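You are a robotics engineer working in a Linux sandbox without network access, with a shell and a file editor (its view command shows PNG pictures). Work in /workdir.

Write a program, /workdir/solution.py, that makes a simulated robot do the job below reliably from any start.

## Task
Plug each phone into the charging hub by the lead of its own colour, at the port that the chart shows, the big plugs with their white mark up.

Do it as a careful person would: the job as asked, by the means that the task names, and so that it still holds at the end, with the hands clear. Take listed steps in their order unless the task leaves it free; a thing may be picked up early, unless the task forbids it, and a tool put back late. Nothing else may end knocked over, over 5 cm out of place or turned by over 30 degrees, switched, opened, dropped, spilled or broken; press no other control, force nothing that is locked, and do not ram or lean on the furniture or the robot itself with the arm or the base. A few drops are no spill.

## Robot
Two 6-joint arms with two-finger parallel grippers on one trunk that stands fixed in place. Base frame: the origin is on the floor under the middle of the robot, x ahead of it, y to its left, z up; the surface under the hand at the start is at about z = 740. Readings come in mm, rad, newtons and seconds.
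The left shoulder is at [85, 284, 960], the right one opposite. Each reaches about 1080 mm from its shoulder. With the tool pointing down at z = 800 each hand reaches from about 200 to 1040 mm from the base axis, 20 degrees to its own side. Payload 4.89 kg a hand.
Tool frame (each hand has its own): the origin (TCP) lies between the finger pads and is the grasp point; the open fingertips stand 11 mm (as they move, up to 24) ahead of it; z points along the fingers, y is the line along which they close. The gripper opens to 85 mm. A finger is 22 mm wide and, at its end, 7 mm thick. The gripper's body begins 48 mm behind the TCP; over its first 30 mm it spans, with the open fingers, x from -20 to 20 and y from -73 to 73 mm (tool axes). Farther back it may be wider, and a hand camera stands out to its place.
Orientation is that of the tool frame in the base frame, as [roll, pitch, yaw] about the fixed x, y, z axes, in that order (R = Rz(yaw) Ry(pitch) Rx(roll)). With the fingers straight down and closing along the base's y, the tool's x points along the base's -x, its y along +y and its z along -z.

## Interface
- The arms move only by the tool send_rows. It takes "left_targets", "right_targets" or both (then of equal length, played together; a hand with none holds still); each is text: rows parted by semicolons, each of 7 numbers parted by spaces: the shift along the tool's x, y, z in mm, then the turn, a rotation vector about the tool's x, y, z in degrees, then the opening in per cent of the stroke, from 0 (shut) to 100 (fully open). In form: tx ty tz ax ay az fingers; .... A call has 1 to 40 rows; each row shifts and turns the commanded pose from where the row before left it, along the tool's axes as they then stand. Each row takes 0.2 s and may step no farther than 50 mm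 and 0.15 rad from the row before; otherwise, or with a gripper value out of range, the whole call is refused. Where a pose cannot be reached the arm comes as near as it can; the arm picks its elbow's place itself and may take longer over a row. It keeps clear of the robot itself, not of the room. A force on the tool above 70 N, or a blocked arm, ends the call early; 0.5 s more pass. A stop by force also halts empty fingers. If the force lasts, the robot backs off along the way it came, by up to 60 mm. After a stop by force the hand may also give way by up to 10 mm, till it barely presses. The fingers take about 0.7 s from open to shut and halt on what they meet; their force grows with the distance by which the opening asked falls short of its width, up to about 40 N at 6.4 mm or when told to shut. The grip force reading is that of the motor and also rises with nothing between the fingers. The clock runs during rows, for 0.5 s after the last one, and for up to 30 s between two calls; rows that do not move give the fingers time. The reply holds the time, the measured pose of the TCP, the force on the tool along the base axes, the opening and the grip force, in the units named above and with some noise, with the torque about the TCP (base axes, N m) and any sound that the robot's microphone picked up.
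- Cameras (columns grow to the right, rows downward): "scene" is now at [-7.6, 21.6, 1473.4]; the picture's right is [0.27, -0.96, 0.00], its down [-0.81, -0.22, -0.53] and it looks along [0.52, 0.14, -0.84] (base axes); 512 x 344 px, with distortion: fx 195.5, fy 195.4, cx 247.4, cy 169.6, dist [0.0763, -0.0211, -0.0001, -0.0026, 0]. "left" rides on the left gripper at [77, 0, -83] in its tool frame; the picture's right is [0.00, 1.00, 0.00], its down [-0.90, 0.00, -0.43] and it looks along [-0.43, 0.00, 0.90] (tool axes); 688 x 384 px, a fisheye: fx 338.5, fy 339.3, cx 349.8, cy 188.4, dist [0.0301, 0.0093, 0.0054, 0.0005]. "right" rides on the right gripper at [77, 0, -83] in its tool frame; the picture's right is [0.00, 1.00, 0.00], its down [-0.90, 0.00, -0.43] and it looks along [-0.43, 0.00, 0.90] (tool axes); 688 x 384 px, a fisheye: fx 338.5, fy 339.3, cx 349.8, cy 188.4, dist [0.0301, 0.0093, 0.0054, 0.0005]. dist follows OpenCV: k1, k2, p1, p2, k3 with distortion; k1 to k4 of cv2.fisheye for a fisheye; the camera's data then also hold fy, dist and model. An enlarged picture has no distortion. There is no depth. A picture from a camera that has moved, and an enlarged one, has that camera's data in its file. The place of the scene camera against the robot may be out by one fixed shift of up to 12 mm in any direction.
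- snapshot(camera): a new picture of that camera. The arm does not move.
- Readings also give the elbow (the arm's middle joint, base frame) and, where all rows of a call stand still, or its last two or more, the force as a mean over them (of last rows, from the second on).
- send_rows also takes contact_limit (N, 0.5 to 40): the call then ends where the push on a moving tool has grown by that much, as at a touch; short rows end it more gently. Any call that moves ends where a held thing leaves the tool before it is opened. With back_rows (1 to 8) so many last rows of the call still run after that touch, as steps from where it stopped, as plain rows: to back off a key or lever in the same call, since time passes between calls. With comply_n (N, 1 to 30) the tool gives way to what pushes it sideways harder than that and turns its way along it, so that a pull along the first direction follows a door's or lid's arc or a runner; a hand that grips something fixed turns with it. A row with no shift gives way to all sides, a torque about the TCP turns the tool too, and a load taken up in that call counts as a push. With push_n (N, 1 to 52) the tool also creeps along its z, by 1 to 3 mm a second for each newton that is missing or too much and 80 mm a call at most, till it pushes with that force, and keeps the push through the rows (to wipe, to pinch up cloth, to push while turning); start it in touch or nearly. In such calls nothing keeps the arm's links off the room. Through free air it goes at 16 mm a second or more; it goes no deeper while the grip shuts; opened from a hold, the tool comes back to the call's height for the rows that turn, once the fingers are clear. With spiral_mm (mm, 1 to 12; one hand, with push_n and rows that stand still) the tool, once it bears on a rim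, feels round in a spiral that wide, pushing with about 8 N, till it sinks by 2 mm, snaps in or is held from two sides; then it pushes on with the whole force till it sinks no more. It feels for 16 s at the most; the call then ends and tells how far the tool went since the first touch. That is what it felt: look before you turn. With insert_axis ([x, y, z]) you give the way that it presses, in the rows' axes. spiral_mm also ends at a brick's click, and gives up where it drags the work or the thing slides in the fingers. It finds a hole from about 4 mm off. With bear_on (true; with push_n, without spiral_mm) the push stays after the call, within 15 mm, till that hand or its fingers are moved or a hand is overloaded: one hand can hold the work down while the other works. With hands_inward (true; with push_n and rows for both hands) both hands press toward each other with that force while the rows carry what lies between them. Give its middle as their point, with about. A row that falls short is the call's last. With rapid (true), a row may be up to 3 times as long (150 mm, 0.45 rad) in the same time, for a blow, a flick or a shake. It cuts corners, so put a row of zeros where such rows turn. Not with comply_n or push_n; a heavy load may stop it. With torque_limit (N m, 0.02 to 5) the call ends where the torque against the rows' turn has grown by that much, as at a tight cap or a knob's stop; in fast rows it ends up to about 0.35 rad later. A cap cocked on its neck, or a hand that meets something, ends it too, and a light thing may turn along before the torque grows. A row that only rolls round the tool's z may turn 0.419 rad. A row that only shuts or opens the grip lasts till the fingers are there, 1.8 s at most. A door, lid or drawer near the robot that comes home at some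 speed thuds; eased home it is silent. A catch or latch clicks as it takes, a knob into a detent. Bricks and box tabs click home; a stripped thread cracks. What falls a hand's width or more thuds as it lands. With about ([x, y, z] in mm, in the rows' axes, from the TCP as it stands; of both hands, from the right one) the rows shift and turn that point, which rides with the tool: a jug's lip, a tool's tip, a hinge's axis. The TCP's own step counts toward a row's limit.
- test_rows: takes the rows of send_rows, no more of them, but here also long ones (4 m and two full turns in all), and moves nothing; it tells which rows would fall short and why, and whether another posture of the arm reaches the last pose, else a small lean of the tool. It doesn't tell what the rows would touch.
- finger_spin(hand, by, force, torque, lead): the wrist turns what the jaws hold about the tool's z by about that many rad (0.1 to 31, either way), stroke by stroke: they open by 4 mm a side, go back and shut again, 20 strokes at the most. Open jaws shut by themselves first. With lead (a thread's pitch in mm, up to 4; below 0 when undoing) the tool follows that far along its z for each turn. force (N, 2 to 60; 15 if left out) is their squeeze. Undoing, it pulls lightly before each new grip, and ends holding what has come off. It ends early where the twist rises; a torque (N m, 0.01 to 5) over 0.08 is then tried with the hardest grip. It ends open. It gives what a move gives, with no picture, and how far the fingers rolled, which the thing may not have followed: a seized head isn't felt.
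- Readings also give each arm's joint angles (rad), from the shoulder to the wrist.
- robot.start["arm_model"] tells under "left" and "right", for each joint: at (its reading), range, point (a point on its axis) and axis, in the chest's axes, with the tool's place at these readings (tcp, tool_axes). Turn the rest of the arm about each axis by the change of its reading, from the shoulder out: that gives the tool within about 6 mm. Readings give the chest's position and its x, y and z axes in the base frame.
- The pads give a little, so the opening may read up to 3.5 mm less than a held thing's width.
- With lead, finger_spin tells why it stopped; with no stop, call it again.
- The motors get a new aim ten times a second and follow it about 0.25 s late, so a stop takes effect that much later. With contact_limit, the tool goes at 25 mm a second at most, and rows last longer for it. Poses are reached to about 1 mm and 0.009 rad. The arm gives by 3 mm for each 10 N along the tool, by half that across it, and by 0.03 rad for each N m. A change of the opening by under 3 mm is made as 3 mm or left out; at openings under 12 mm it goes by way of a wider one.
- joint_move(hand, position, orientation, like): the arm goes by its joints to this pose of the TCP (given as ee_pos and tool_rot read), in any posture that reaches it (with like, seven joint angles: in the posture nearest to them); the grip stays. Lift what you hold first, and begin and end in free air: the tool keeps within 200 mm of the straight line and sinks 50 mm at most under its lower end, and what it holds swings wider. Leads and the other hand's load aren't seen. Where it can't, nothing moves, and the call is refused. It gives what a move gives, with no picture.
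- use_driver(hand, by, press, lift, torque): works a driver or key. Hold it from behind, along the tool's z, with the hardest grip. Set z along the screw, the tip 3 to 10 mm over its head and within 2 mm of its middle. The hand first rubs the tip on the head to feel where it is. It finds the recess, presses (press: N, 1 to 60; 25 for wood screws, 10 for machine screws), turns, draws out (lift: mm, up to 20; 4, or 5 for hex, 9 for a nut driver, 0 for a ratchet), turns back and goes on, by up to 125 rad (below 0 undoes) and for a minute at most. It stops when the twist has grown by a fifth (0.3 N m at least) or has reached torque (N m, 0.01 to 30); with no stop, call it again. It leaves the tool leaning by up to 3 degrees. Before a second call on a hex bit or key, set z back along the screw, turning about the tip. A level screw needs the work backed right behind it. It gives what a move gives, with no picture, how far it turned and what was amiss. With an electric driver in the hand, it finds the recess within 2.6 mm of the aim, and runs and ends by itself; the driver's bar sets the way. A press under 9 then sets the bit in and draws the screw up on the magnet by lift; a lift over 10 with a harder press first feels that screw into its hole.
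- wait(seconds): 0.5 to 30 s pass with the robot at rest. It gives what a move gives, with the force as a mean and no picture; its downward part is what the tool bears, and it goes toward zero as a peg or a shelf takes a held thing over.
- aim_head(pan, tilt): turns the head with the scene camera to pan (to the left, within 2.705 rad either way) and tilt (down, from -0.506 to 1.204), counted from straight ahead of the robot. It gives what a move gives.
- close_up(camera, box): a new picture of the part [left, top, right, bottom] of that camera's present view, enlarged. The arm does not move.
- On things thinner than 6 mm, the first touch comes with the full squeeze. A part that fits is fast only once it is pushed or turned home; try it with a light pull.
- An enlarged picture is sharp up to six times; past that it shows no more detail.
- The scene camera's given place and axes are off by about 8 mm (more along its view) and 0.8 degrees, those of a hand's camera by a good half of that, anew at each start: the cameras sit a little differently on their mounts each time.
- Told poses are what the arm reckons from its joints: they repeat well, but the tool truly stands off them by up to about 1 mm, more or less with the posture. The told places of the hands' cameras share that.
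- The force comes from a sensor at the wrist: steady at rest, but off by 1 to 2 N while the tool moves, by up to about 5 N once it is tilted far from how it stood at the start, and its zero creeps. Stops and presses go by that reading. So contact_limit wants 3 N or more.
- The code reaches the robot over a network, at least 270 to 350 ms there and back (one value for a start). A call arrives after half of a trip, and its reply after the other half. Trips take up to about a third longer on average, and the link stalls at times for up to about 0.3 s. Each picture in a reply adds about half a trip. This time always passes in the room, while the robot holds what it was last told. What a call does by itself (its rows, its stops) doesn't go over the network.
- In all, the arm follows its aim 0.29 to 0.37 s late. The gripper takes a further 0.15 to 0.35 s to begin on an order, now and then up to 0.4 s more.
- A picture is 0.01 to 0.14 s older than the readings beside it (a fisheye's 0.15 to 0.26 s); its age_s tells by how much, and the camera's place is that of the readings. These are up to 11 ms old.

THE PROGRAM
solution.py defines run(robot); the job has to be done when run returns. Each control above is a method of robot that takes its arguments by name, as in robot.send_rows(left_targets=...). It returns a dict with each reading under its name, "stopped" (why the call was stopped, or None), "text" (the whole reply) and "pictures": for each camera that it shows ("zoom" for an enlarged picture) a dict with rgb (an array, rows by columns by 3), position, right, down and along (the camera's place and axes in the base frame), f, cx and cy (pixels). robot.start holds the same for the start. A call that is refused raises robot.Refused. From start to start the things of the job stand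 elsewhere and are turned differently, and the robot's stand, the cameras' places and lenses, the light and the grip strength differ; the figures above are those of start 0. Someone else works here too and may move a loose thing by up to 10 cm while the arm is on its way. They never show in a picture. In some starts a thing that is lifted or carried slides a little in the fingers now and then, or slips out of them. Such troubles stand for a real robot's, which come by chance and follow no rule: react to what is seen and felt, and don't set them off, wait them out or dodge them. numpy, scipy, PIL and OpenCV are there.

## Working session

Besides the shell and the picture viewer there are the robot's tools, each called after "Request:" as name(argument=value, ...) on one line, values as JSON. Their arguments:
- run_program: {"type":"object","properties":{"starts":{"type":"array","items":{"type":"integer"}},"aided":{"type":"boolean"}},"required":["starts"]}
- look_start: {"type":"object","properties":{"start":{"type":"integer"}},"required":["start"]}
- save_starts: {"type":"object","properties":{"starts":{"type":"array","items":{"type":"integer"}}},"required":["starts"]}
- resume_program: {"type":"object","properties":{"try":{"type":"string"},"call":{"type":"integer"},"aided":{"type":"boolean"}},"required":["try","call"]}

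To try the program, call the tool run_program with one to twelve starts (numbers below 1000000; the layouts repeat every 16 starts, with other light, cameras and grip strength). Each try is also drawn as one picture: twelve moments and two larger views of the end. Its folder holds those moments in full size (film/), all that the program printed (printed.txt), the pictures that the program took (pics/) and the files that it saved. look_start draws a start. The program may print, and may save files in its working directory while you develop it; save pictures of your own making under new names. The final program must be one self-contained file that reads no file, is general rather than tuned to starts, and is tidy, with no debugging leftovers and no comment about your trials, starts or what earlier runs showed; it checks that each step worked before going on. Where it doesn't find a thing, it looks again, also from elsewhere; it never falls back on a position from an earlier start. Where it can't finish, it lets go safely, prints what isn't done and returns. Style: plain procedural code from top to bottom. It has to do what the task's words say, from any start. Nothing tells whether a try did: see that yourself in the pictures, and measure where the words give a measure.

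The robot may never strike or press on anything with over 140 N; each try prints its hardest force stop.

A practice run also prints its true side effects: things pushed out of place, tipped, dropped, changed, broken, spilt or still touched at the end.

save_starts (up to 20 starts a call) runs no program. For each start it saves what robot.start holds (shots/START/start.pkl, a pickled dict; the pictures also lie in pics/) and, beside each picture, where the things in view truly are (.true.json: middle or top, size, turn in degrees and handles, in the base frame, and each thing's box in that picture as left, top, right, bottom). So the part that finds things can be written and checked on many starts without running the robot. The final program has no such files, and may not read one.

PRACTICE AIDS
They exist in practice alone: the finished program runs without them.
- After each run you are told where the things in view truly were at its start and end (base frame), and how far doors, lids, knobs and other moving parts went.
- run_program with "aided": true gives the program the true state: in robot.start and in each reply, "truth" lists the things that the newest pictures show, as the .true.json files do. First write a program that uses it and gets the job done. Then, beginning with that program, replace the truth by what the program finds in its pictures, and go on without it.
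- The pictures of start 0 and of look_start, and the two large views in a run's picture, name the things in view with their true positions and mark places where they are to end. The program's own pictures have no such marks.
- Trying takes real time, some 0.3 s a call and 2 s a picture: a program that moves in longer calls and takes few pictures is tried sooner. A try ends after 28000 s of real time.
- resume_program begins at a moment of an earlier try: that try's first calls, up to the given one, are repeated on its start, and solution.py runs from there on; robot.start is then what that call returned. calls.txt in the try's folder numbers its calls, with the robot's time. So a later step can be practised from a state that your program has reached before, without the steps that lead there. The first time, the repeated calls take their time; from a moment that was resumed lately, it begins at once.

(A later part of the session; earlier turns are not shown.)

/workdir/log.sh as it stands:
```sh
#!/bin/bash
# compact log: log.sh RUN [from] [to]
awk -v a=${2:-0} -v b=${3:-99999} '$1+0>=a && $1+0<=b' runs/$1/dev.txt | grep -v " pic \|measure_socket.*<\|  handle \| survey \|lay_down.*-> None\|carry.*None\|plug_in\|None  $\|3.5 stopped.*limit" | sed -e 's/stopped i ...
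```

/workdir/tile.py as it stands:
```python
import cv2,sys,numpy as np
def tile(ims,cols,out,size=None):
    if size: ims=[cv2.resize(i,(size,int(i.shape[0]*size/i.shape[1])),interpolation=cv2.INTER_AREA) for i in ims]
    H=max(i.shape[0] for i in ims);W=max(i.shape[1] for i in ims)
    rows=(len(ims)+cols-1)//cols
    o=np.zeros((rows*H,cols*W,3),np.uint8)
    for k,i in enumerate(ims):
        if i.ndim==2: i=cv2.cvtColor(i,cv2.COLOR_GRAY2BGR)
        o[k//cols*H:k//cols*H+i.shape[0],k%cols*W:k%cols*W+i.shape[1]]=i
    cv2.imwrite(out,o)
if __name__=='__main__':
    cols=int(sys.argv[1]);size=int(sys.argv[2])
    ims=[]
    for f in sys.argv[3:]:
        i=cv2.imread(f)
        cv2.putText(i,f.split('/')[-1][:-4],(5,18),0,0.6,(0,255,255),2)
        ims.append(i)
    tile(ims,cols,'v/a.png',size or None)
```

```bash
cd /workdir && python3 tile.py 3 640 runs/010_start0/map_0*.png runs/010_start0/map_1[0-4].png
```

```text
(no output)
```

View /workdir/v/a.png

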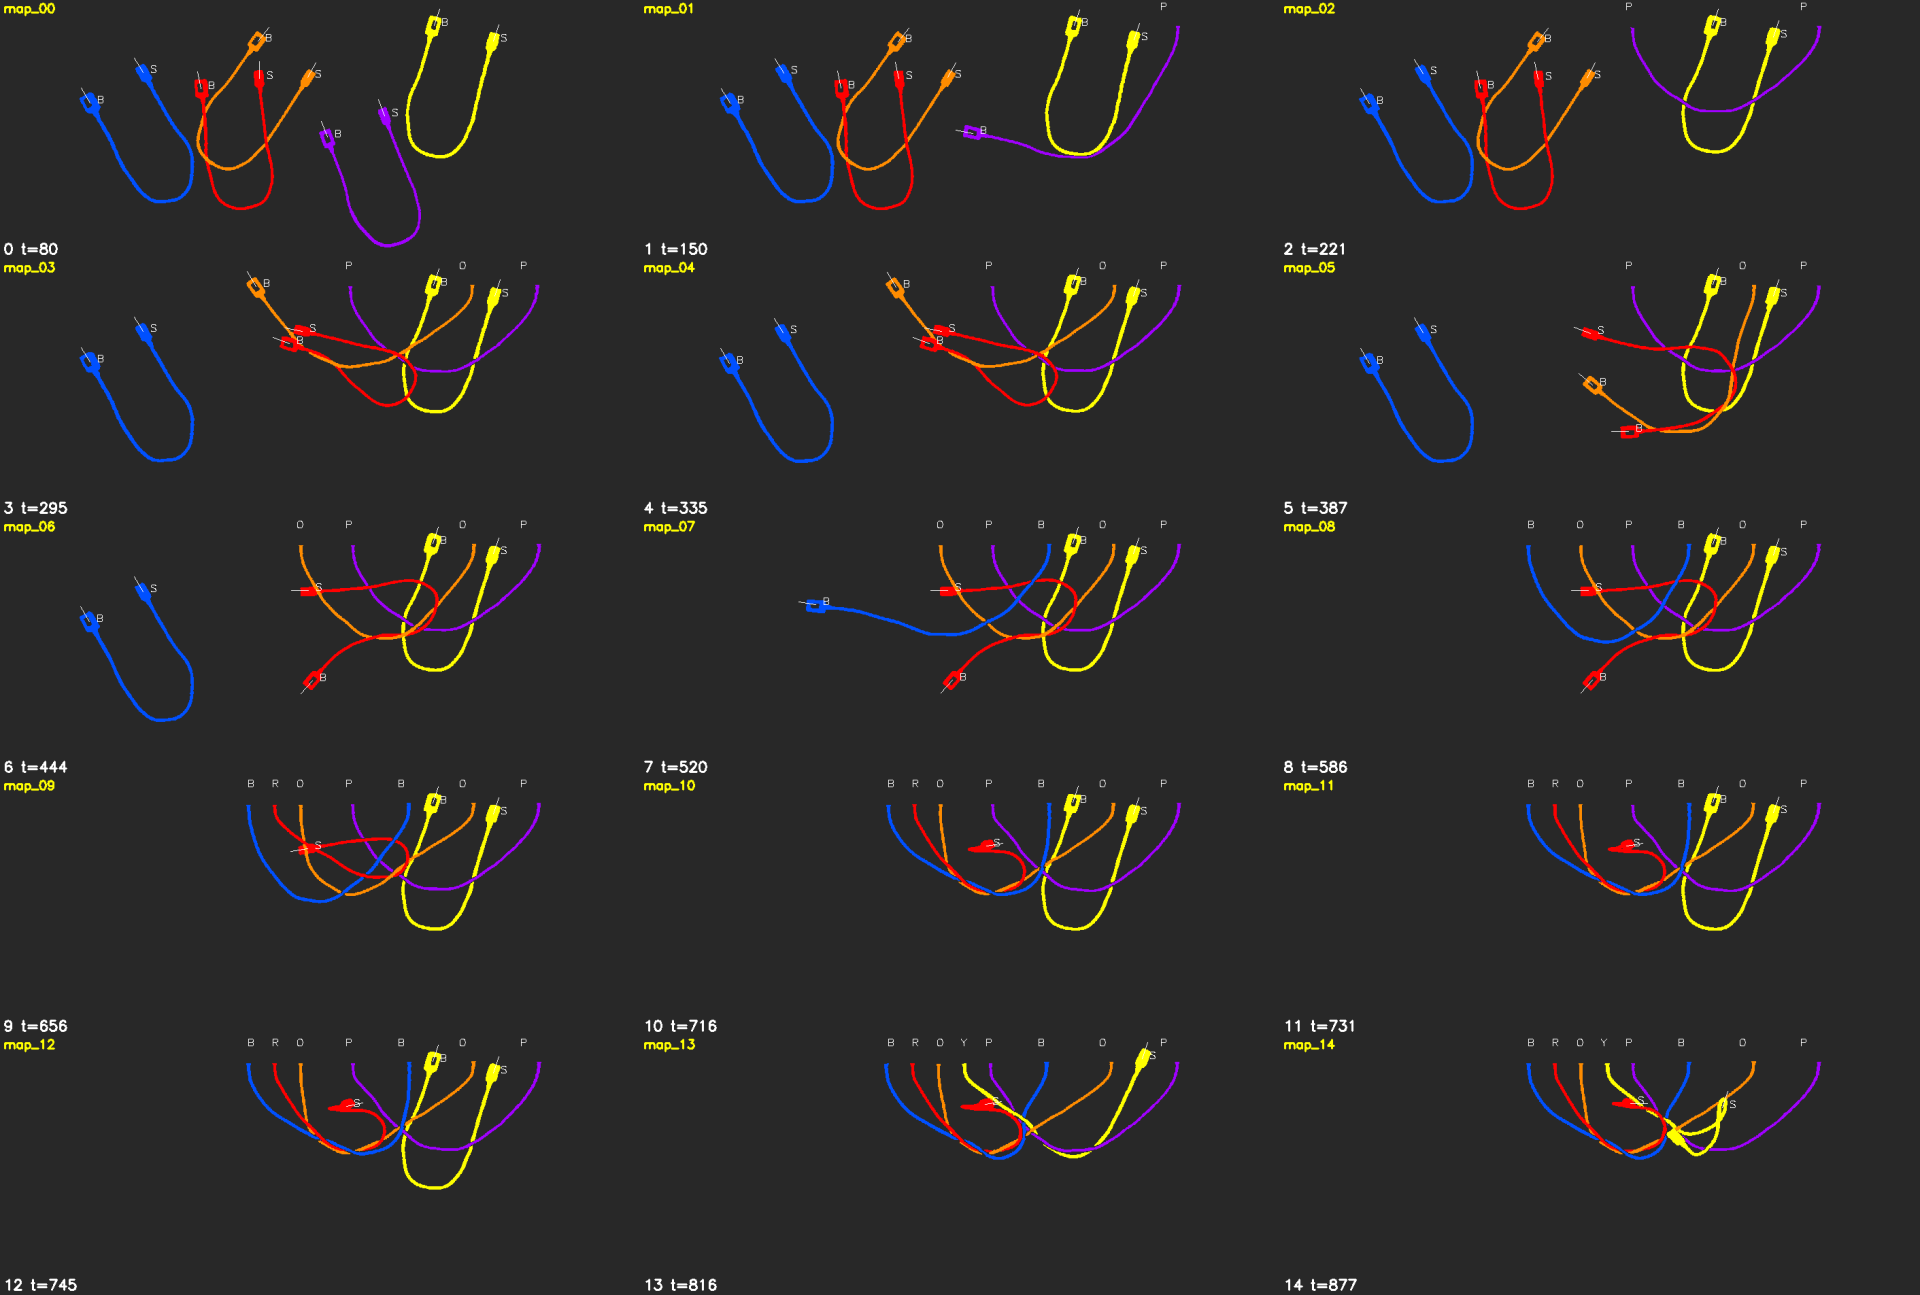

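```bash
cd /workdir && python3 tile.py 4 480 runs/010_start2/map_0*.png runs/010_start2/map_1[0-9].png; ./log.sh 010_start2 0 9999 150| grep -v "is_seated.*True\|push_home.*True\|snap\|held_pose.*<" | awk '$1>400' | head -70
```

```text
 402.4 >> handle ((red big) None)
 422.4 inspect (left red) -> (big <[-33.7 123.2 3.2] [-2.6 -0.1 -0.2]> )
 422.4 hold -> {pose:<[-35.7 123.3 3.2] [-2.6 -0.1 0]>, op:24.02, width:17.00, turn:0, ready:True, blocked:0, back_out:0.00}
 436.2 grip L -> <[-1.7 -0 22.1] [0 0 0]>
 451.3 mv l [-17 35.2 52.7] err [-11.3 0.2 -0.4] F [1.4 -0.2 -0.4] w 16.8 14 r11: limit 
 466.8 >> handle ((red small) None)
 482.9 inspect (left red) -> (small <[-87.5 -89.7 3.9] [-44.9 -6.4 0.8]> )
 482.9 hold -> {pose:<[-89.3 -87.9 4.2] [-44.9 -6.4 -0]>, op:20.05, width:13.00, turn:0, ready:True, blocked:0, back_out:0.00}
 497.4 grip L -> <[-2.8 -0 21.7] [0 -0 0]>
 521.7 mv l [-18.8 239.2 52.2] err [-12.5 -0 -0.7] F [1.2 1.3 -0.8] w 12.9 14 r8: limit 
 538.4 >> handle ((yellow big) None)
 559.1 inspect (right yellow) -> (big <[-53.8 -310.7 6.4] [-34.5 -2.8 0.1]> )
 559.1 hold -> {pose:<[-55.4 -309.6 6.5] [-34.5 -2.8 0]>, op:24.01, width:17.00, turn:0, ready:True, blocked:0, back_out:0.00}
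 573.8 grip R -> <[-1.5 -0 19.1] [0 -0 0]>
 596.5 mv r [-19.2 -36.8 52.3] err [-12.3 0.4 0.7] F [-1.7 1.5 1.7] w 16.8 14 r11: limit 
 612.4 >> handle ((yellow small) None)
 628.3 inspect (right yellow) -> (small <[-114.7 -362.2 4.9] [-72.3 -0.1 0.4]> )
 628.3 hold -> {pose:<[-115.5 -359.9 4.9] [-72.3 -0.1 0]>, op:20.03, width:13.00, turn:0, ready:True, blocked:0, back_out:0.00}
 643.5 grip R -> <[-1.7 -0 20.1] [0 -0 0]>
 675.3 mv r [-19.5 149.3 53.4] err [-11.9 0.8 1.3] F [-2 0.8 0.3] w 12.9 14 r9: limit 
 691.4 >> handle ((purple small) None)
 705.3 inspect (right purple) -> (small <[-125.2 -190 7.8] [-101.5 -10.5 7.6]> )
 705.3 hold -> {pose:<[-126.6 -196.7 6.5] [-101.5 -10.5 7.6]>, op:20.00, width:13.00, turn:0, ready:False, blocked:0, back_out:0.00}
 721.3 grip R -> <[7.3 -0 22.4] [0 -0 0]>
 721.3 >> lay_down (right (purple small) <[7.3 -0 22.4] [0 -0 0]> <[-130 -240 4] [-0.2 -0 0]> 0.00)
 743.1 >> handle ((purple small) None)
 751.3 inspect (right purple) -> (small <[-137.3 -214.4 6.8] [-68.4 -1.6 -7.2]> )
 751.3 hold -> {pose:<[-138.2 -212.1 6.8] [-68.4 -1.6 -7.2]>, op:20.00, width:13.00, turn:0, ready:True, blocked:0, back_out:0.00}
 766.3 grip R -> <[-2.2 -0 20.2] [0 -0 0]>
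 783.2 mv r [-21.4 -330.8 52.6] err [-15.3 0.2 0] F [-1.8 1.2 0.5] w 13.7 14 r7: limit 
 785.6 push_home R -> False
 791.5 mv r [-18.7 -330.4 54.1] err [-12.5 0.5 0] F [-1.1 1.1 -1.3] w 13.2 14 r8: limit 
 807.9 >> handle ((purple big) None)
 821.1 inspect (right purple) -> (big <[-94 -172.6 11.5] [-60 8.3 -91]> )
 821.1 hold -> {pose:<[-95 -170.9 11.2] [-60 8.3 0]>, op:16.32, width:9.10, turn:-90.00, ready:False, blocked:0, back_out:0.00}
 836.5 grip R -> <[-1.9 0 15.9] [-180 -0 90]>
 836.5 >> lay_down (right (purple big) <[-1.9 0 15.9] [-180 -0 90]> <[-160 -240 4.5] [-0.2 -0 0]> 0.00)
 843.7 mv r [-149 -237.4 83.8] err [13 15.6 30.6] F [3.1 2.9 -0.4] w 9.2 8 r16: limit 
 843.7 carry (right) -> r16: the force on the tool changed by as much as was asked; the commanded pose now lies on the row's line, as far along as the
 859.6 >> handle ((purple big) None)
 867.7 inspect (right purple) -> (big <[-135.3 -219.2 13] [-36 -14.8 -75.3]> )
 867.7 hold -> {pose:<[-154.8 -203.5 13] [-42.4 -0 0]>, op:14.00, width:None, turn:0, ready:False, blocked:16.75, back_out:43.00}
 881.6 grip R -> <[-24.4 2 16] [173.3 14.9 104.8]>
 881.6 >> lay_down (right (purple big) <[-24.4 2 16] [173.3 14.9 104.8]> <[-140 -270 4.5] [-0.2 -0 0]> 43.00)
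 889.6 mv r [-170.5 -244.1 83.2] err [-5.9 38.5 29.3] F [3.4 3.4 -0.7] w 6.4 8 r14: limit 
 889.6 carry (right) -> r14: the force on the tool changed by as much as was asked; the commanded pose now lies on the row's line, as far along as the
 905.6 >> handle ((purple big) None)
 913.9 inspect (right purple) -> (big <[-136.8 -222.9 10.5] [-26.9 0.2 -61]> )
 913.9 hold -> {pose:<[-158.6 -210.7 10.5] [-32.2 -0 0]>, op:14.00, width:None, turn:0, ready:False, blocked:0, back_out:34.50}
 927.5 grip R -> <[-24.5 0.9 17.8] [5.3 0.5 -61]>
 927.5 >> lay_down (right (purple big) <[-24.5 0.9 17.8] [5.3 0.5 -61]> <[-140 -270 4.5] [-0.2 -0 0]> 34.50)
 934.1 mv r [-174.7 -234.4 83.6] err [-10 49.5 28.3] F [2.6 2.9 -0.3] w 6.4 8 r11: limit 
 934.1 carry (right) -> r11: the force on the tool changed by as much as was asked; the commanded pose now lies on the row's line, as far along as the
 949.6 >> handle ((purple big) None)
 957.8 inspect (right purple) -> (big <[-147.1 -224.8 10.3] [-31.8 2.7 -64.3]> )
 957.8 hold -> {pose:<[-148.8 -223.8 10.2] [-31.8 2.7 12]>, op:18.95, width:9.10, turn:-90.00, ready:False, blocked:0, back_out:0.00}
 972.3 grip R -> <[-1.8 -0 18.5] [-180 -0 90]>
 972.3 >> lay_down (right (purple big) <[-1.8 -0 18.5] [-180 -0 90]> <[-170 -270 4.5] [-0.2 -0 0]> 0.00)
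 976.9 mv r [-157.4 -247.1 84] err [14.5 38 29.3] F [2.8 3.8 -1.4] w 9.2 8 r9: limit 
 976.9 carry (right) -> r9: the force on the tool changed by as much as was asked; the commanded pose now lies on the row's line, as far along as the 
 992.4 >> handle ((purple big) None)
1000.6 inspect (right purple) -> (big <[-147 -230.4 10.5] [-33.4 0.3 -68.5]> )
1000.6 hold -> {pose:<[-148.7 -229.3 10.5] [-33.4 0.3 12]>, op:18.08, width:9.10, turn:-90.00, ready:False, blocked:0, back_out:0.00}
1015.0 grip R -> <[-2.1 -0 17.6] [-180 -0 90]>
1015.0 >> lay_down (right (purple big) <[-2.1 -0 17.6] [-180 -0 90]> <[-180 -270 4.5] [-0.2 -0 0]> 0.00)
1019.5 mv r [-159.7 -248.2 83.7] err [22.5 36.1 29.6] F [3.1 4 -0.3] w 9.2 8 r8: limit 
1019.5 carry (right) -> r8: the force on the tool changed by as much as was asked; the commanded pose now lies on the row's line, as far along as the 
1035.2 >> handle ((purple big) None)
1043.4 inspect (right purple) -> (big <[-150.5 -232.2 10.6] [-36.3 0.2 -68.3]> )
1043.4 hold -> {pose:<[-152.1 -231 10.6] [-36.3 0.2 12]>, op:18.12, width:9.10, turn:-90.00, ready:False, blocked:0, back_out:0.00}
```

View /workdir/v/a.png

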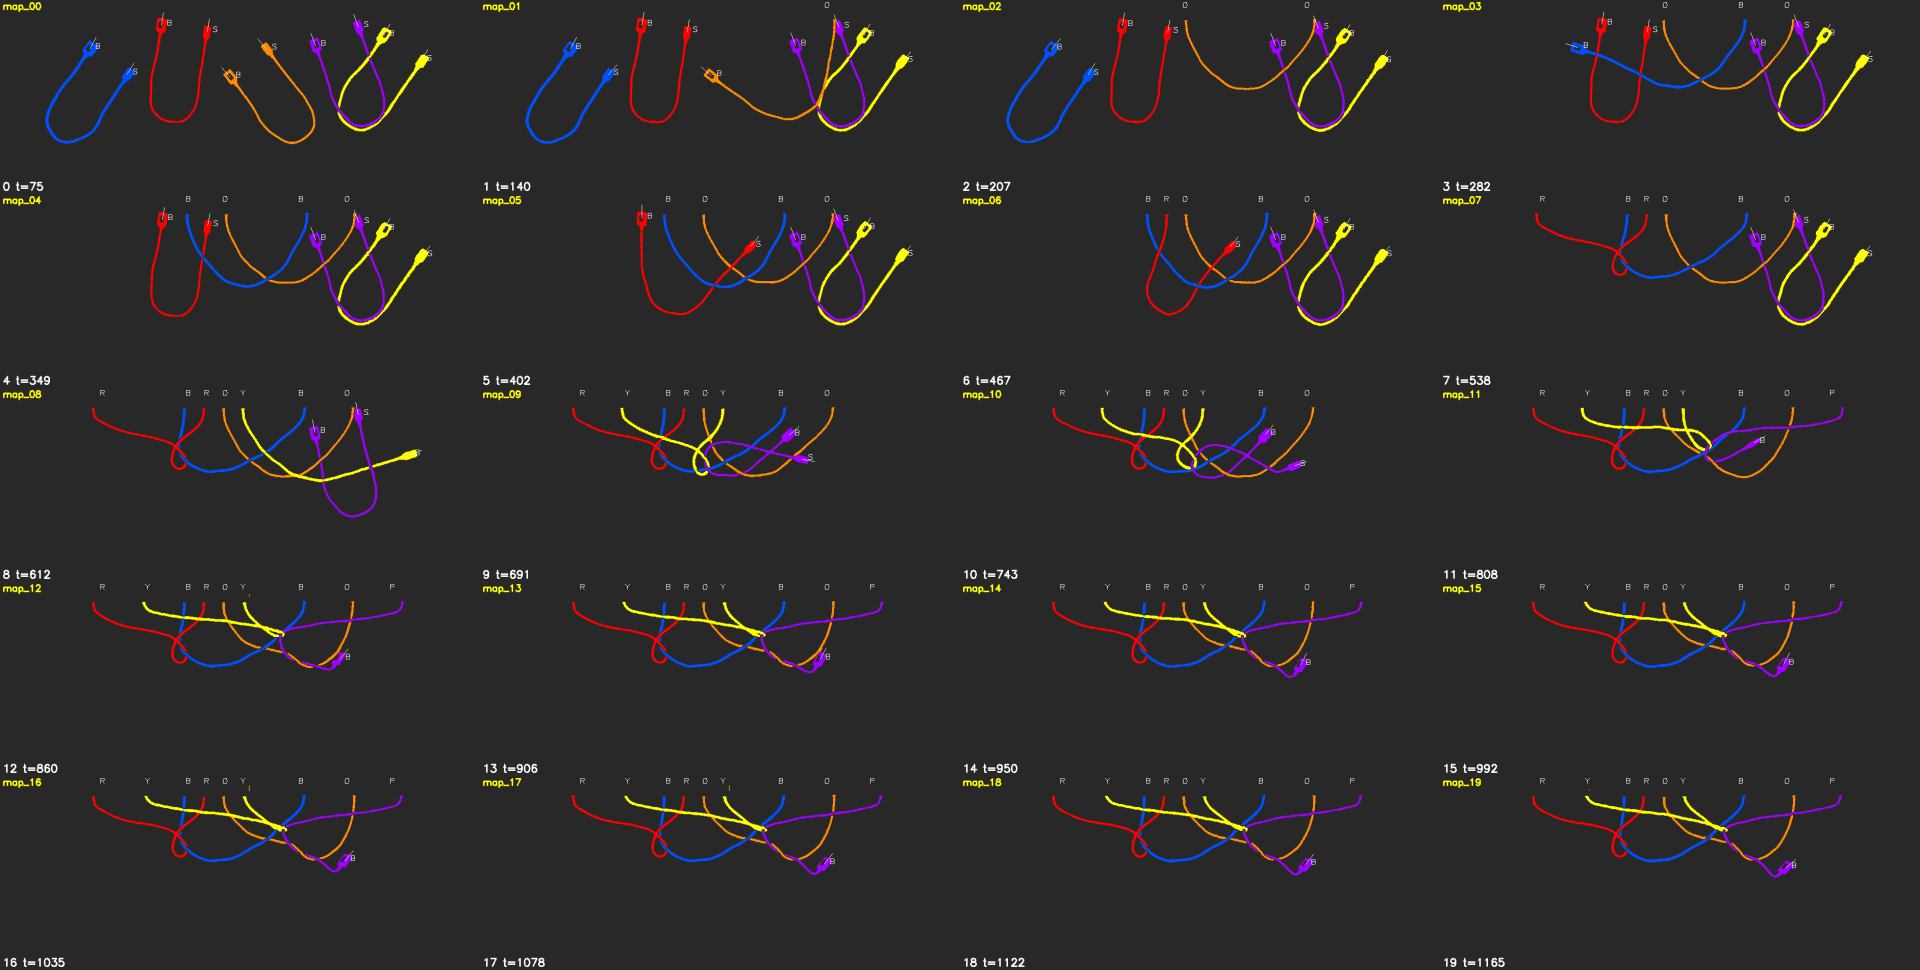

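```bash
cd /workdir && python3 tile.py 4 480 runs/010_start9/map_0*.png runs/010_start9/map_1[0-9].png runs/010_start9/map_2[0-3].png; cp v/a.png v/b.png;  python3 tile.py 4 480 runs/010_start12/map_0*.png runs/010_start12/map_1[0-9].png; for s in 9 12; do echo == $s; ./log.sh 010_start$s 0 9999 130| grep  ">> handle\|inspect.*None\|grip.*None\|carry\|held_pose.*None\|False\|heard: [tp]" | sed 's/the force on.*//; s/>> handle//' | tr '\n' ';' | cut -c1-3300; echo; done
```

```text
== 9
 77.1  ((red small) <[-160 -20 4] [-22.5 -0 0]>); 129.1  ((red big) None); 190.9  ((red small) None); 208.4 hold -> {pose:<[-156.7 -25.3 3.8] [-28.3 -3.7 0]>, op:20.07, width:13.00, turn:0, ready:False, blocked:0, back_out:0.00}; 243.3  ((red small) None); 268.9 grip L -> None; 271.9  ((yellow big) None); 343.8  ((yellow small) None); 426.7  ((purple small) None); 496.9  ((purple big) None); 562.7  ((orange small) None); 631.3  ((orange big) None); 666.8 grip L -> None; 670.0  ((orange big) None); 679.4 hold -> {pose:<[-37.7 94.9 4.3] [48.4 -0.1 0]>, op:21.51, width:17.00, turn:0, ready:False, blocked:0, back_out:0.00}; 694.0 grip L -> None; 697.3  ((orange big) None); 721.6 grip L -> None; 724.8  ((blue small) None); 795.4  ((blue big) None); 857.8  ((red small) None); 866.7 hold -> {pose:<[-59.5 -142.4 3.9] [-52.9 -0 0]>, op:14.00, width:None, turn:0, ready:False, blocked:195.00, back_out:55}; 886.7 carry (left) -> r2: ; 899.1  ((red small) None); 908.4 hold -> {pose:<[-66.1 -126.6 3.4] [-52.7 -0 0]>, op:14.00, width:None, turn:0, ready:False, blocked:165.00, back_out:55}; 924.0 carry (left) -> r1: ; 936.7  ((red small) None); 946.0 hold -> {pose:<[-54.3 -138.9 3.4] [-49.1 -0 0]>, op:14.00, width:None, turn:0, ready:False, blocked:177.50, back_out:55}; 960.3 grip L -> None; 963.5 is_seated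 L -> False; 987.6 is_seated R -> False;1002.6  ((blue small) None);1069.8  ((orange small) None);1079.1 hold -> {pose:<[-28.2 -227.8 30.4] [-22.4 3.7 0]>, op:20.07, width:13.00, turn:0, ready:False, blocked:0, back_out:19.10};1095.2 mv r [-30.6 -226.3 48.9] err [71.8 -36.4 14.6] F [-4.9 2 1.7] w 13.2 8 r1: limit ['heard: pop'];1095.2 carry (right) -> r1: ;1138.1  ((orange small) None);1147.4 hold -> {pose:<[-29.8 -227.4 29] [-22.1 5.1 0]>, op:20.09, width:13.00, turn:0, ready:False, blocked:0, back_out:17.60};1184.1  ((orange small) None);1254.0  ((red small) None);1268.8 hold -> {pose:<[-60.3 -133.8 4.1] [-38.9 -0 0]>, op:14.00, width:None, turn:0, ready:False, blocked:148.25, back_out:55};1284.1 carry (left) -> r1: ;1296.5  ((red small) None);1305.7 hold -> {pose:<[-15.9 -167 3.6] [-39.4 -2.7 0]>, op:17.53, width:13.00, turn:0, ready:False, blocked:1010.75, back_out:0.00;1317.5 grip L -> None;1320.6  ((red small) None);1329.8 hold -> {pose:<[-19.8 -163.9 3.8] [-39.4 -2.7 0]>, op:17.52, width:13.00, turn:0, ready:False, blocked:1036.50, back_out:0.;1341.5 grip L -> None;

== 12
 76.8  ((red small) <[-170 -60 4] [-32.6 -0 0]>); 131.2  ((red big) None); 192.4  ((red small) None); 263.0  ((yellow big) None); 328.1  ((yellow small) None); 405.4  ((orange small) None); 439.2 grip R -> None; 442.2  ((orange small) None); 465.2 grip R -> None; 468.2  ((orange small) None); 477.4 hold -> {pose:<[-80.8 -105.7 -2.3] [-7 -0 -0]>, op:20.08, width:13.00, turn:0, ready:False, blocked:0, back_out:0.00}; 512.8  ((purple small) None); 528.8 hold -> {pose:<[-94.6 -146.7 -2.4] [-20 0.6 -12]>, op:18.77, width:8.10, turn:90.00, ready:False, blocked:0, back_out:0.00}; 541.5 grip R -> None; 544.5  ((purple small) None); 554.2 hold -> {pose:<[-98.2 -145.5 -2.3] [-19.9 0.7 -12]>, op:18.81, width:8.10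, turn:90.00, ready:False, blocked:0, back_out:0.0; 566.8 grip R -> None; 569.8  ((purple small) None); 579.5 hold -> {pose:<[-103.4 -143.5 -2.9] [-20 0.7 -12]>, op:18.76, width:8.10, turn:90.00, ready:False, blocked:0, back_out:0.00; 592.3 grip R -> None; 595.3  ((purple small) None); 604.8 hold -> {pose:<[-85.6 -149.9 -2.4] [-19.9 0.6 -12]>, op:18.78, width:8.10, turn:90.00, ready:False, blocked:0, back_out:0.0; 618.6 grip R -> None; 621.6  ((purple small) None); 630.9 hold -> {pose:<[-107.2 -142.1 -3] [-19.9 0.5 -12]>, op:18.79, width:8.10, turn:90.00, ready:False, blocked:0, back_out:0.00; 643.6 grip R -> None; 646.5  ((purple small) None); 656.0 hold -> {pose:<[-77.1 -153.1 -2.3] [-19.9 0.7 -12]>, op:18.77, width:8.10, turn:90.00, ready:False, blocked:0, back_out:0.0; 669.9 grip R -> None; 672.8  ((purple small) None); 682.2 hold -> {pose:<[-115.9 -139.3 -1.8] [-20.1 -0 0]>, op:14.00, width:None, turn:0, ready:False, blocked:0, back_out:0.00}; 717.9  ((purple small) None); 727.1 hold -> {pose:<[-124.1 -200 -2.2] [-30.3 -0.5 0]>, op:17.63, width:13.00, turn:0, ready:False, blocked:0, back_out:0.00}; 739.8 grip R -> None; 743.0  ((purple small) None); 752.2 hold -> {pose:<[-135.2 -193.1 -2.8] [-31.3 -0 0]>, op:14.00, width:None, turn:0, ready:False, blocked:0, back_out:0.00}; 766.1 grip R -> None; 769.1  ((purple big) None); 832.2  ((blue small) None); 847.4 hold -> {pose:<[-156.5 92 0.9] [12.5 -0 0]>, op:14.00, width:None, turn:0, ready:False, blocked:0, back_out:53.10}; 883.5  ((blue small) None); 943.9  ((blue big) None); 958.1 hold -> {pose:<[-135.8 186.7 2.5] [74.8 0.1 -0]>, op:24.01, width:17.00, turn:0, ready:False, blocked:0, back_out:0.00}; 998.9  ((blue big) None);1057.9  ((orange small) None);1071.4 hold -> {pose:<[-120.6 -174.4 -2.5] [-35.4 -0 0]>, op:14.00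, width:None, turn:0, ready:False, blocked:0, back_out:0.00};1085.7 grip R -> None;1088.6  ((orange small) None);1097.5 hold -> {pose:<[-127.3 -169.8 -2.4] [-34.7 -0 0]>, op:14.00, width:None, turn:0, ready:False, blocked:0, back_out:0.00};1111.7 grip R -> None;1114.7  ((orange small) None);1123.5 hold -> {pose:<[-134.2 -165.6 -2.5] [-32.8 -0 0]>, op:14.00, width:None, turn:0, ready:False, blocked:0, back_out:0.00};1137.9 grip R -> None;1140.8  ((orange small) None);1149.6 hold -> {pose:<[-140.9 -161.2 -2.9] [-33 -0 0]>, op:14.00, width:None, turn:0, ready:False, blocked:0, back_out:0.00};1164.0 grip R -> None;1167.0  ((orange small) None);1175.9 hold -> {pose:<[-147.8 -157.2 -2.5] [-31.9 -0 0]>, op:14.00, width:None, turn:0, ready:False, blocked:0, back_out:0.00};1190.2 grip 
```

View /workdir/v/b.png

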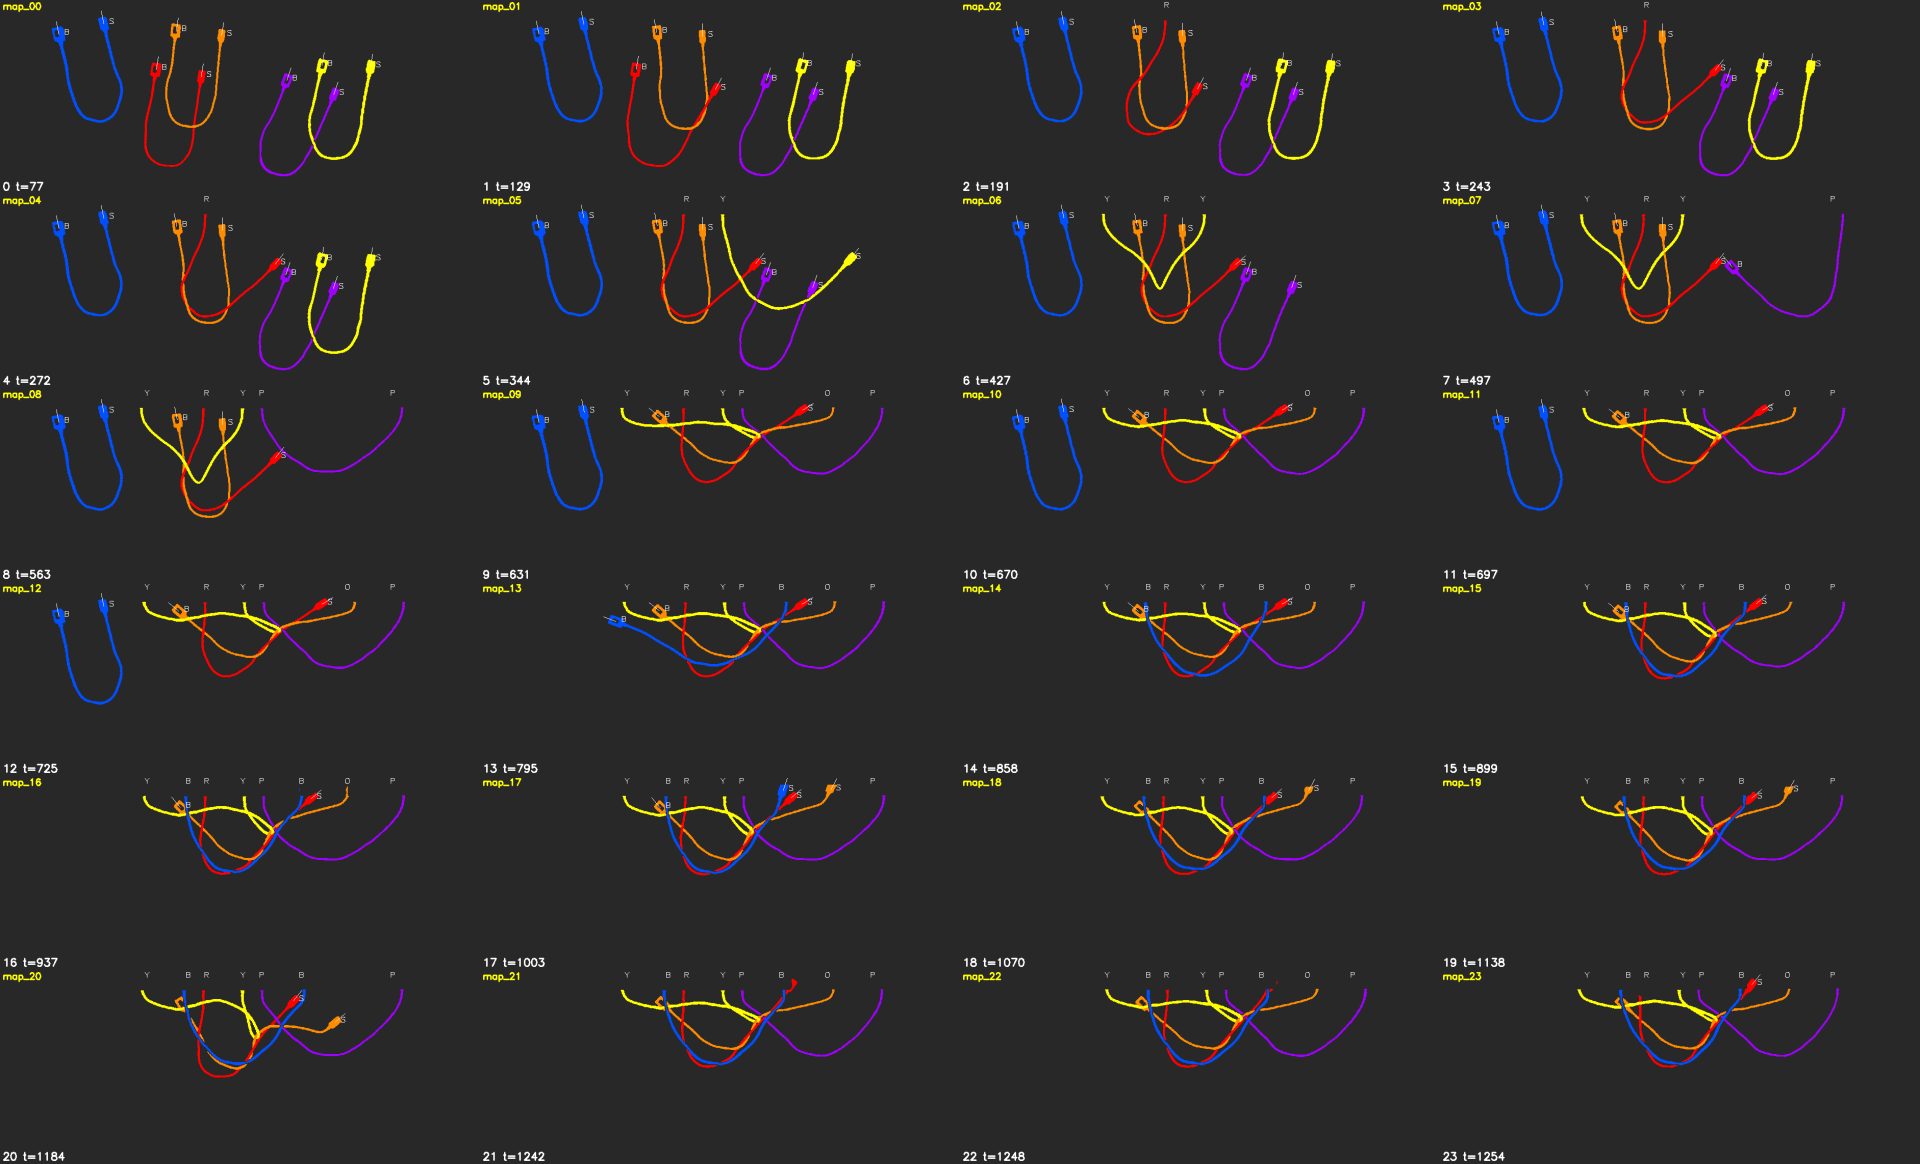

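View /workdir/v/a.png

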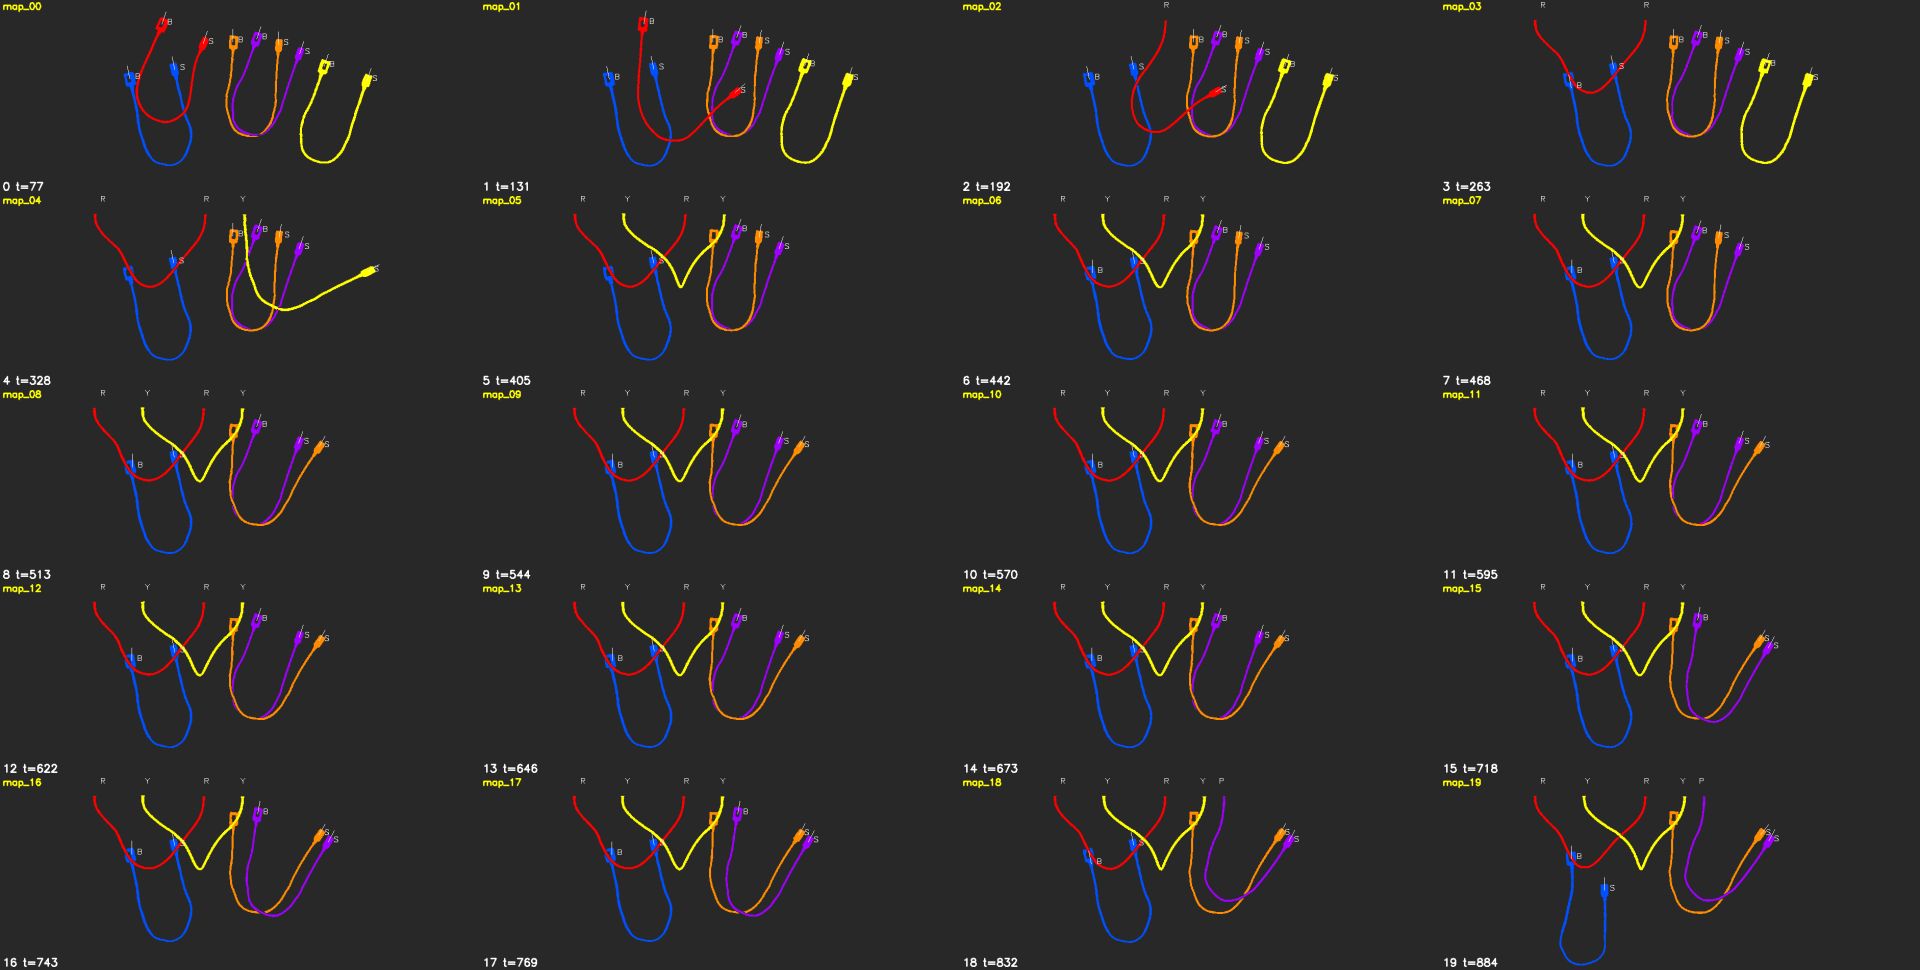

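```bash
cd /workdir && for s in 0 2 3 5 6 7 8 9 10 11 12 13; do echo "== $s"; grep calibrated runs/010_start$s/dev.txt | cut -c8-120; grep "measure_socket" runs/010_start$s/dev.txt | awk '{print $3,$4,$5,$0}' | sed 's/.*measure_socket (\(.\)[a-z]* (\(.\)[a-z]* \(.\)[a-z]*)) -> <\[\([^]]*\)\].*/\1\2\3 \4/' | sort -u | awk '{printf "%s:%s,%s ", $1,$2,$4}'; echo; done; ./log.sh 010_start12 400 470
```

```text
== 0
calibrated left [8.37, 2.79, -0.4, -0.03, -0.16, -0.12] [629.8 100.1 738.3] -0.06
calibrated right [-0.58, 3.89, -2.88, 0.59, 0.07, 0.2] [629.9 100.4 739.7] -0.27
lbb:-0.9,31.7 lbs:0.3,31.7 lob:-1.4,32.9 lpb:-0.4,31.9 lrb:-0.8,32. lrs:-2.1,32.2 lys:-1.3,31.8 ros:0.8,32.7 rps:1.,33.1 ryb:-0.2,32.9 
== 2
calibrated left [1.27, -1.2, -3.37, 0.46, -0.16, 0.58] [580.2   0.  739.8] -0.37
calibrated right [-1.02, 1.09, -3.89, -0.26, -0.7, 0.54] [579.5   0.8 739.8] -0.20
lbb:1.3,30.6 lob:2.,30. lrb:1.5,30.5 lrs:0.7,30.5 rbs:0.4,32.3 ros:-0.5,33.8 rpb:-0.1,32.3 rps:0.9,32.4 ryb:0.1,32.1 rys:-0.7,32.3 
== 3
calibrated left [-2.21, 0.94, -5.94, 0.18, -0.13, 0.2] [529.1  50.1 738.8] -0.08
calibrated right [3.37, 1.3, 3.46, -0.4, -0.35, 0.36] [530.   48.8 741. ] -0.30
lbb:-0.8,29.7 lbs:-0.3,30.2 lob:-0.7,29.9 lrb:-0.6,29.7 lrs:-1.9,30.1 lys:-1.6,30.2 ros:1.9,30.9 rpb:0.9,31.1 rps:2.,31.3 ryb:1.3,30.7 
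== 5
calibrated left [-0.14, 2.2, 0.42, -0.05, -0.53, -0.62] [529.4  49.7 738.9] 0.42
calibrated right [2.77, -4.07, -1.29, -0.45, -0.14, 0.46] [531.1  48.4 740.9] -0.37
lbb:-2.2,29.3 lbs:0.2,28. lob:-0.9,28.5 lrb:-1.5,28.7 lrs:-2.7,28.4 lys:-2.,28.5 ros:2.2,29.9 rpb:1.5,29.7 rps:2.6,30. ryb:1.6,29.5 rys:0.4,29.5 
== 6
calibrated left [2.19, -0.6, 0.87, 0.0, -0.35, 0.25] [579.9 -49.3 739. ] -0.42
calibrated right [0.07, 2.4, -1.35, 0.14, -0.61, 0.4] [579.  -50.2 740.5] -0.16
lbb:0.1,32.4 lrs:0.,31.4 rbs:0.7,31.8 rob:0.1,31.9 ros:1.,31.6 rpb:0.,32.1 rps:0.8,32.2 rrb:-0.,32. ryb:0.2,32.1 rys:0.,31.6 
== 7
calibrated left [-2.48, 2.01, 7.3, -0.41, -0.33, 0.53] [580.  100.  738.9] -0.45
calibrated right [-0.6, 3.3, 1.56, 0.31, -0.57, 0.14] [579.3 100.  740.9] -0.04
lbb:1.1,29.8 lbs:0.7,30.4 lob:0.5,31. lrb:0.2,30.9 lrs:0.5,30.5 lyb:0.7,30.3 lys:0.9,30.1 ros:-0.5,33.5 rpb:-0.2,32.8 rps:0.7,32.1 
== 8
calibrated left [-1.03, -0.34, -4.03, -0.35, 0.52, 0.23] [529.   49.  737.9] 0.11
calibrated right [-0.0, -2.73, -10.98, -0.59, -0.05, -0.2] [530.5  49.7 740. ] -0.03
lbb:-2.1,31.2 lbs:-1.8,30.7 lob:-1.7,30.6 lrb:-1.8,31. lrs:-2.6,31.8 ros:-0.5,33.2 rpb:-0.9,33.9 rps:-0.7,33.6 ryb:-0.7,33.7 rys:-1.1,34. 
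== 9
calibrated left [0.54, -0.77, -2.63, -0.07, 0.01, 0.28] [529.6  49.9 739.3] -0.07
calibrated right [-0.9, 0.99, -1.74, -0.12, -0.22, 0.17] [530.1  48.9 740.1] -0.08
lbb:-0.3,31.1 lbs:-0.8,31.9 lob:-0.7,31.7 lrb:-0.5,31.6 lrs:-1.,31.5 lys:-0.5,31.4 rbs:-0.2,32.5 ros:0.1,32.4 rpb:-0.2,32.5 rps:0.5,32.2 ryb:0.4,31.7 
== 10
calibrated left [0.94, -2.62, -1.98, 0.01, 0.03, -0.11] [529.7  49.3 739.1] -0.25
calibrated right [-5.4, -0.21, -0.07, -0.05, -0.09, -0.05] [529.   48.  741.7] 0.09
lbb:1.4,28.5 lbs:0.6,29.1 lob:1.1,28.9 lrb:1.2,28.9 lrs:1.9,28.7 lys:1.3,28.9 ros:0.1,30.4 rpb:1.1,29.9 rps:0.3,30. ryb:0.6,30.5 
== 11
calibrated left [-2.6, -3.19, 3.29, 0.31, 0.45, 0.38] [529.7  99.6 738.4] -0.11
calibrated right [4.51, 1.3, -0.81, 0.09, 0.37, -0.21] [528.5  99.7 740.5] -0.09
lbb:1.6,28.6 lbs:2.,28.4 lob:1.8,28.4 lpb:2.2,28. lrb:1.7,28.5 lrs:1.9,28. lys:2.2,27.7 ros:-0.3,33.5 rps:-0.2,33.6 ryb:-0.9,33.7 
== 12
calibrated left [1.24, -0.11, 0.81, -0.1, 0.07, 0.17] [580.4  99.2 738.5] 0.00
calibrated right [-2.97, -1.39, -3.02, 0.33, 0.11, 0.02] [580.5  99.9 741.2] -0.07
lbb:-0.5,29.7 lbs:-0.5,30. lob:-0.8,30.1 lpb:-0.1,29.6 lrb:0.6,28.8 lrs:-0.7,29.8 lyb:-0.5,29.7 lys:-0.7,30. rbs:2.5,26.6 ros:3.1,25.9 rps:2.4,26.6 
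== 13
calibrated left [2.06, 0.21, -0.31, -0.2, -0.91, 0.37] [529.6  49.4 739.2] -0.46
calibrated right [0.11, -5.2, 2.58, 0.16, -0.09, 0.35] [530.   48.7 741.2] 0.09
lbb:1.1,27.5 lob:1.3,27.4 lrb:0.5,28.4 lrs:1.2,28.1 lys:1.,27.8 rbs:0.3,31.3 ros:1.,30.2 rpb:0.2,31.1 rps:0.8,30.1 ryb:1.,30.4 rys:1.3,30.5 
 401.7 is_seated L -> True
 405.4 >> handle ((orange small) None)
 425.4 inspect (right orange) -> (small <[-68.8 -107 -2.9] [-7 0.1 1.1]> )
 425.4 hold -> {pose:<[-71.3 -106.7 -2.9] [-7 0.1 0]>, op:20.07, width:13.00, turn:0, ready:True, blocked:0, back_out:0.00}
 439.2 grip R -> None
 442.2 >> handle ((orange small) None)
 451.4 inspect (right orange) -> (small <[-68.8 -107 -2.9] [-7 0 1.1]> )
 451.4 hold -> {pose:<[-75.3 -106.2 -2.9] [-7 0 0]>, op:20.07, width:13.00, turn:0, ready:True, blocked:0, back_out:0.00}
 465.2 grip R -> None
 468.2 >> handle ((orange small) None)
```

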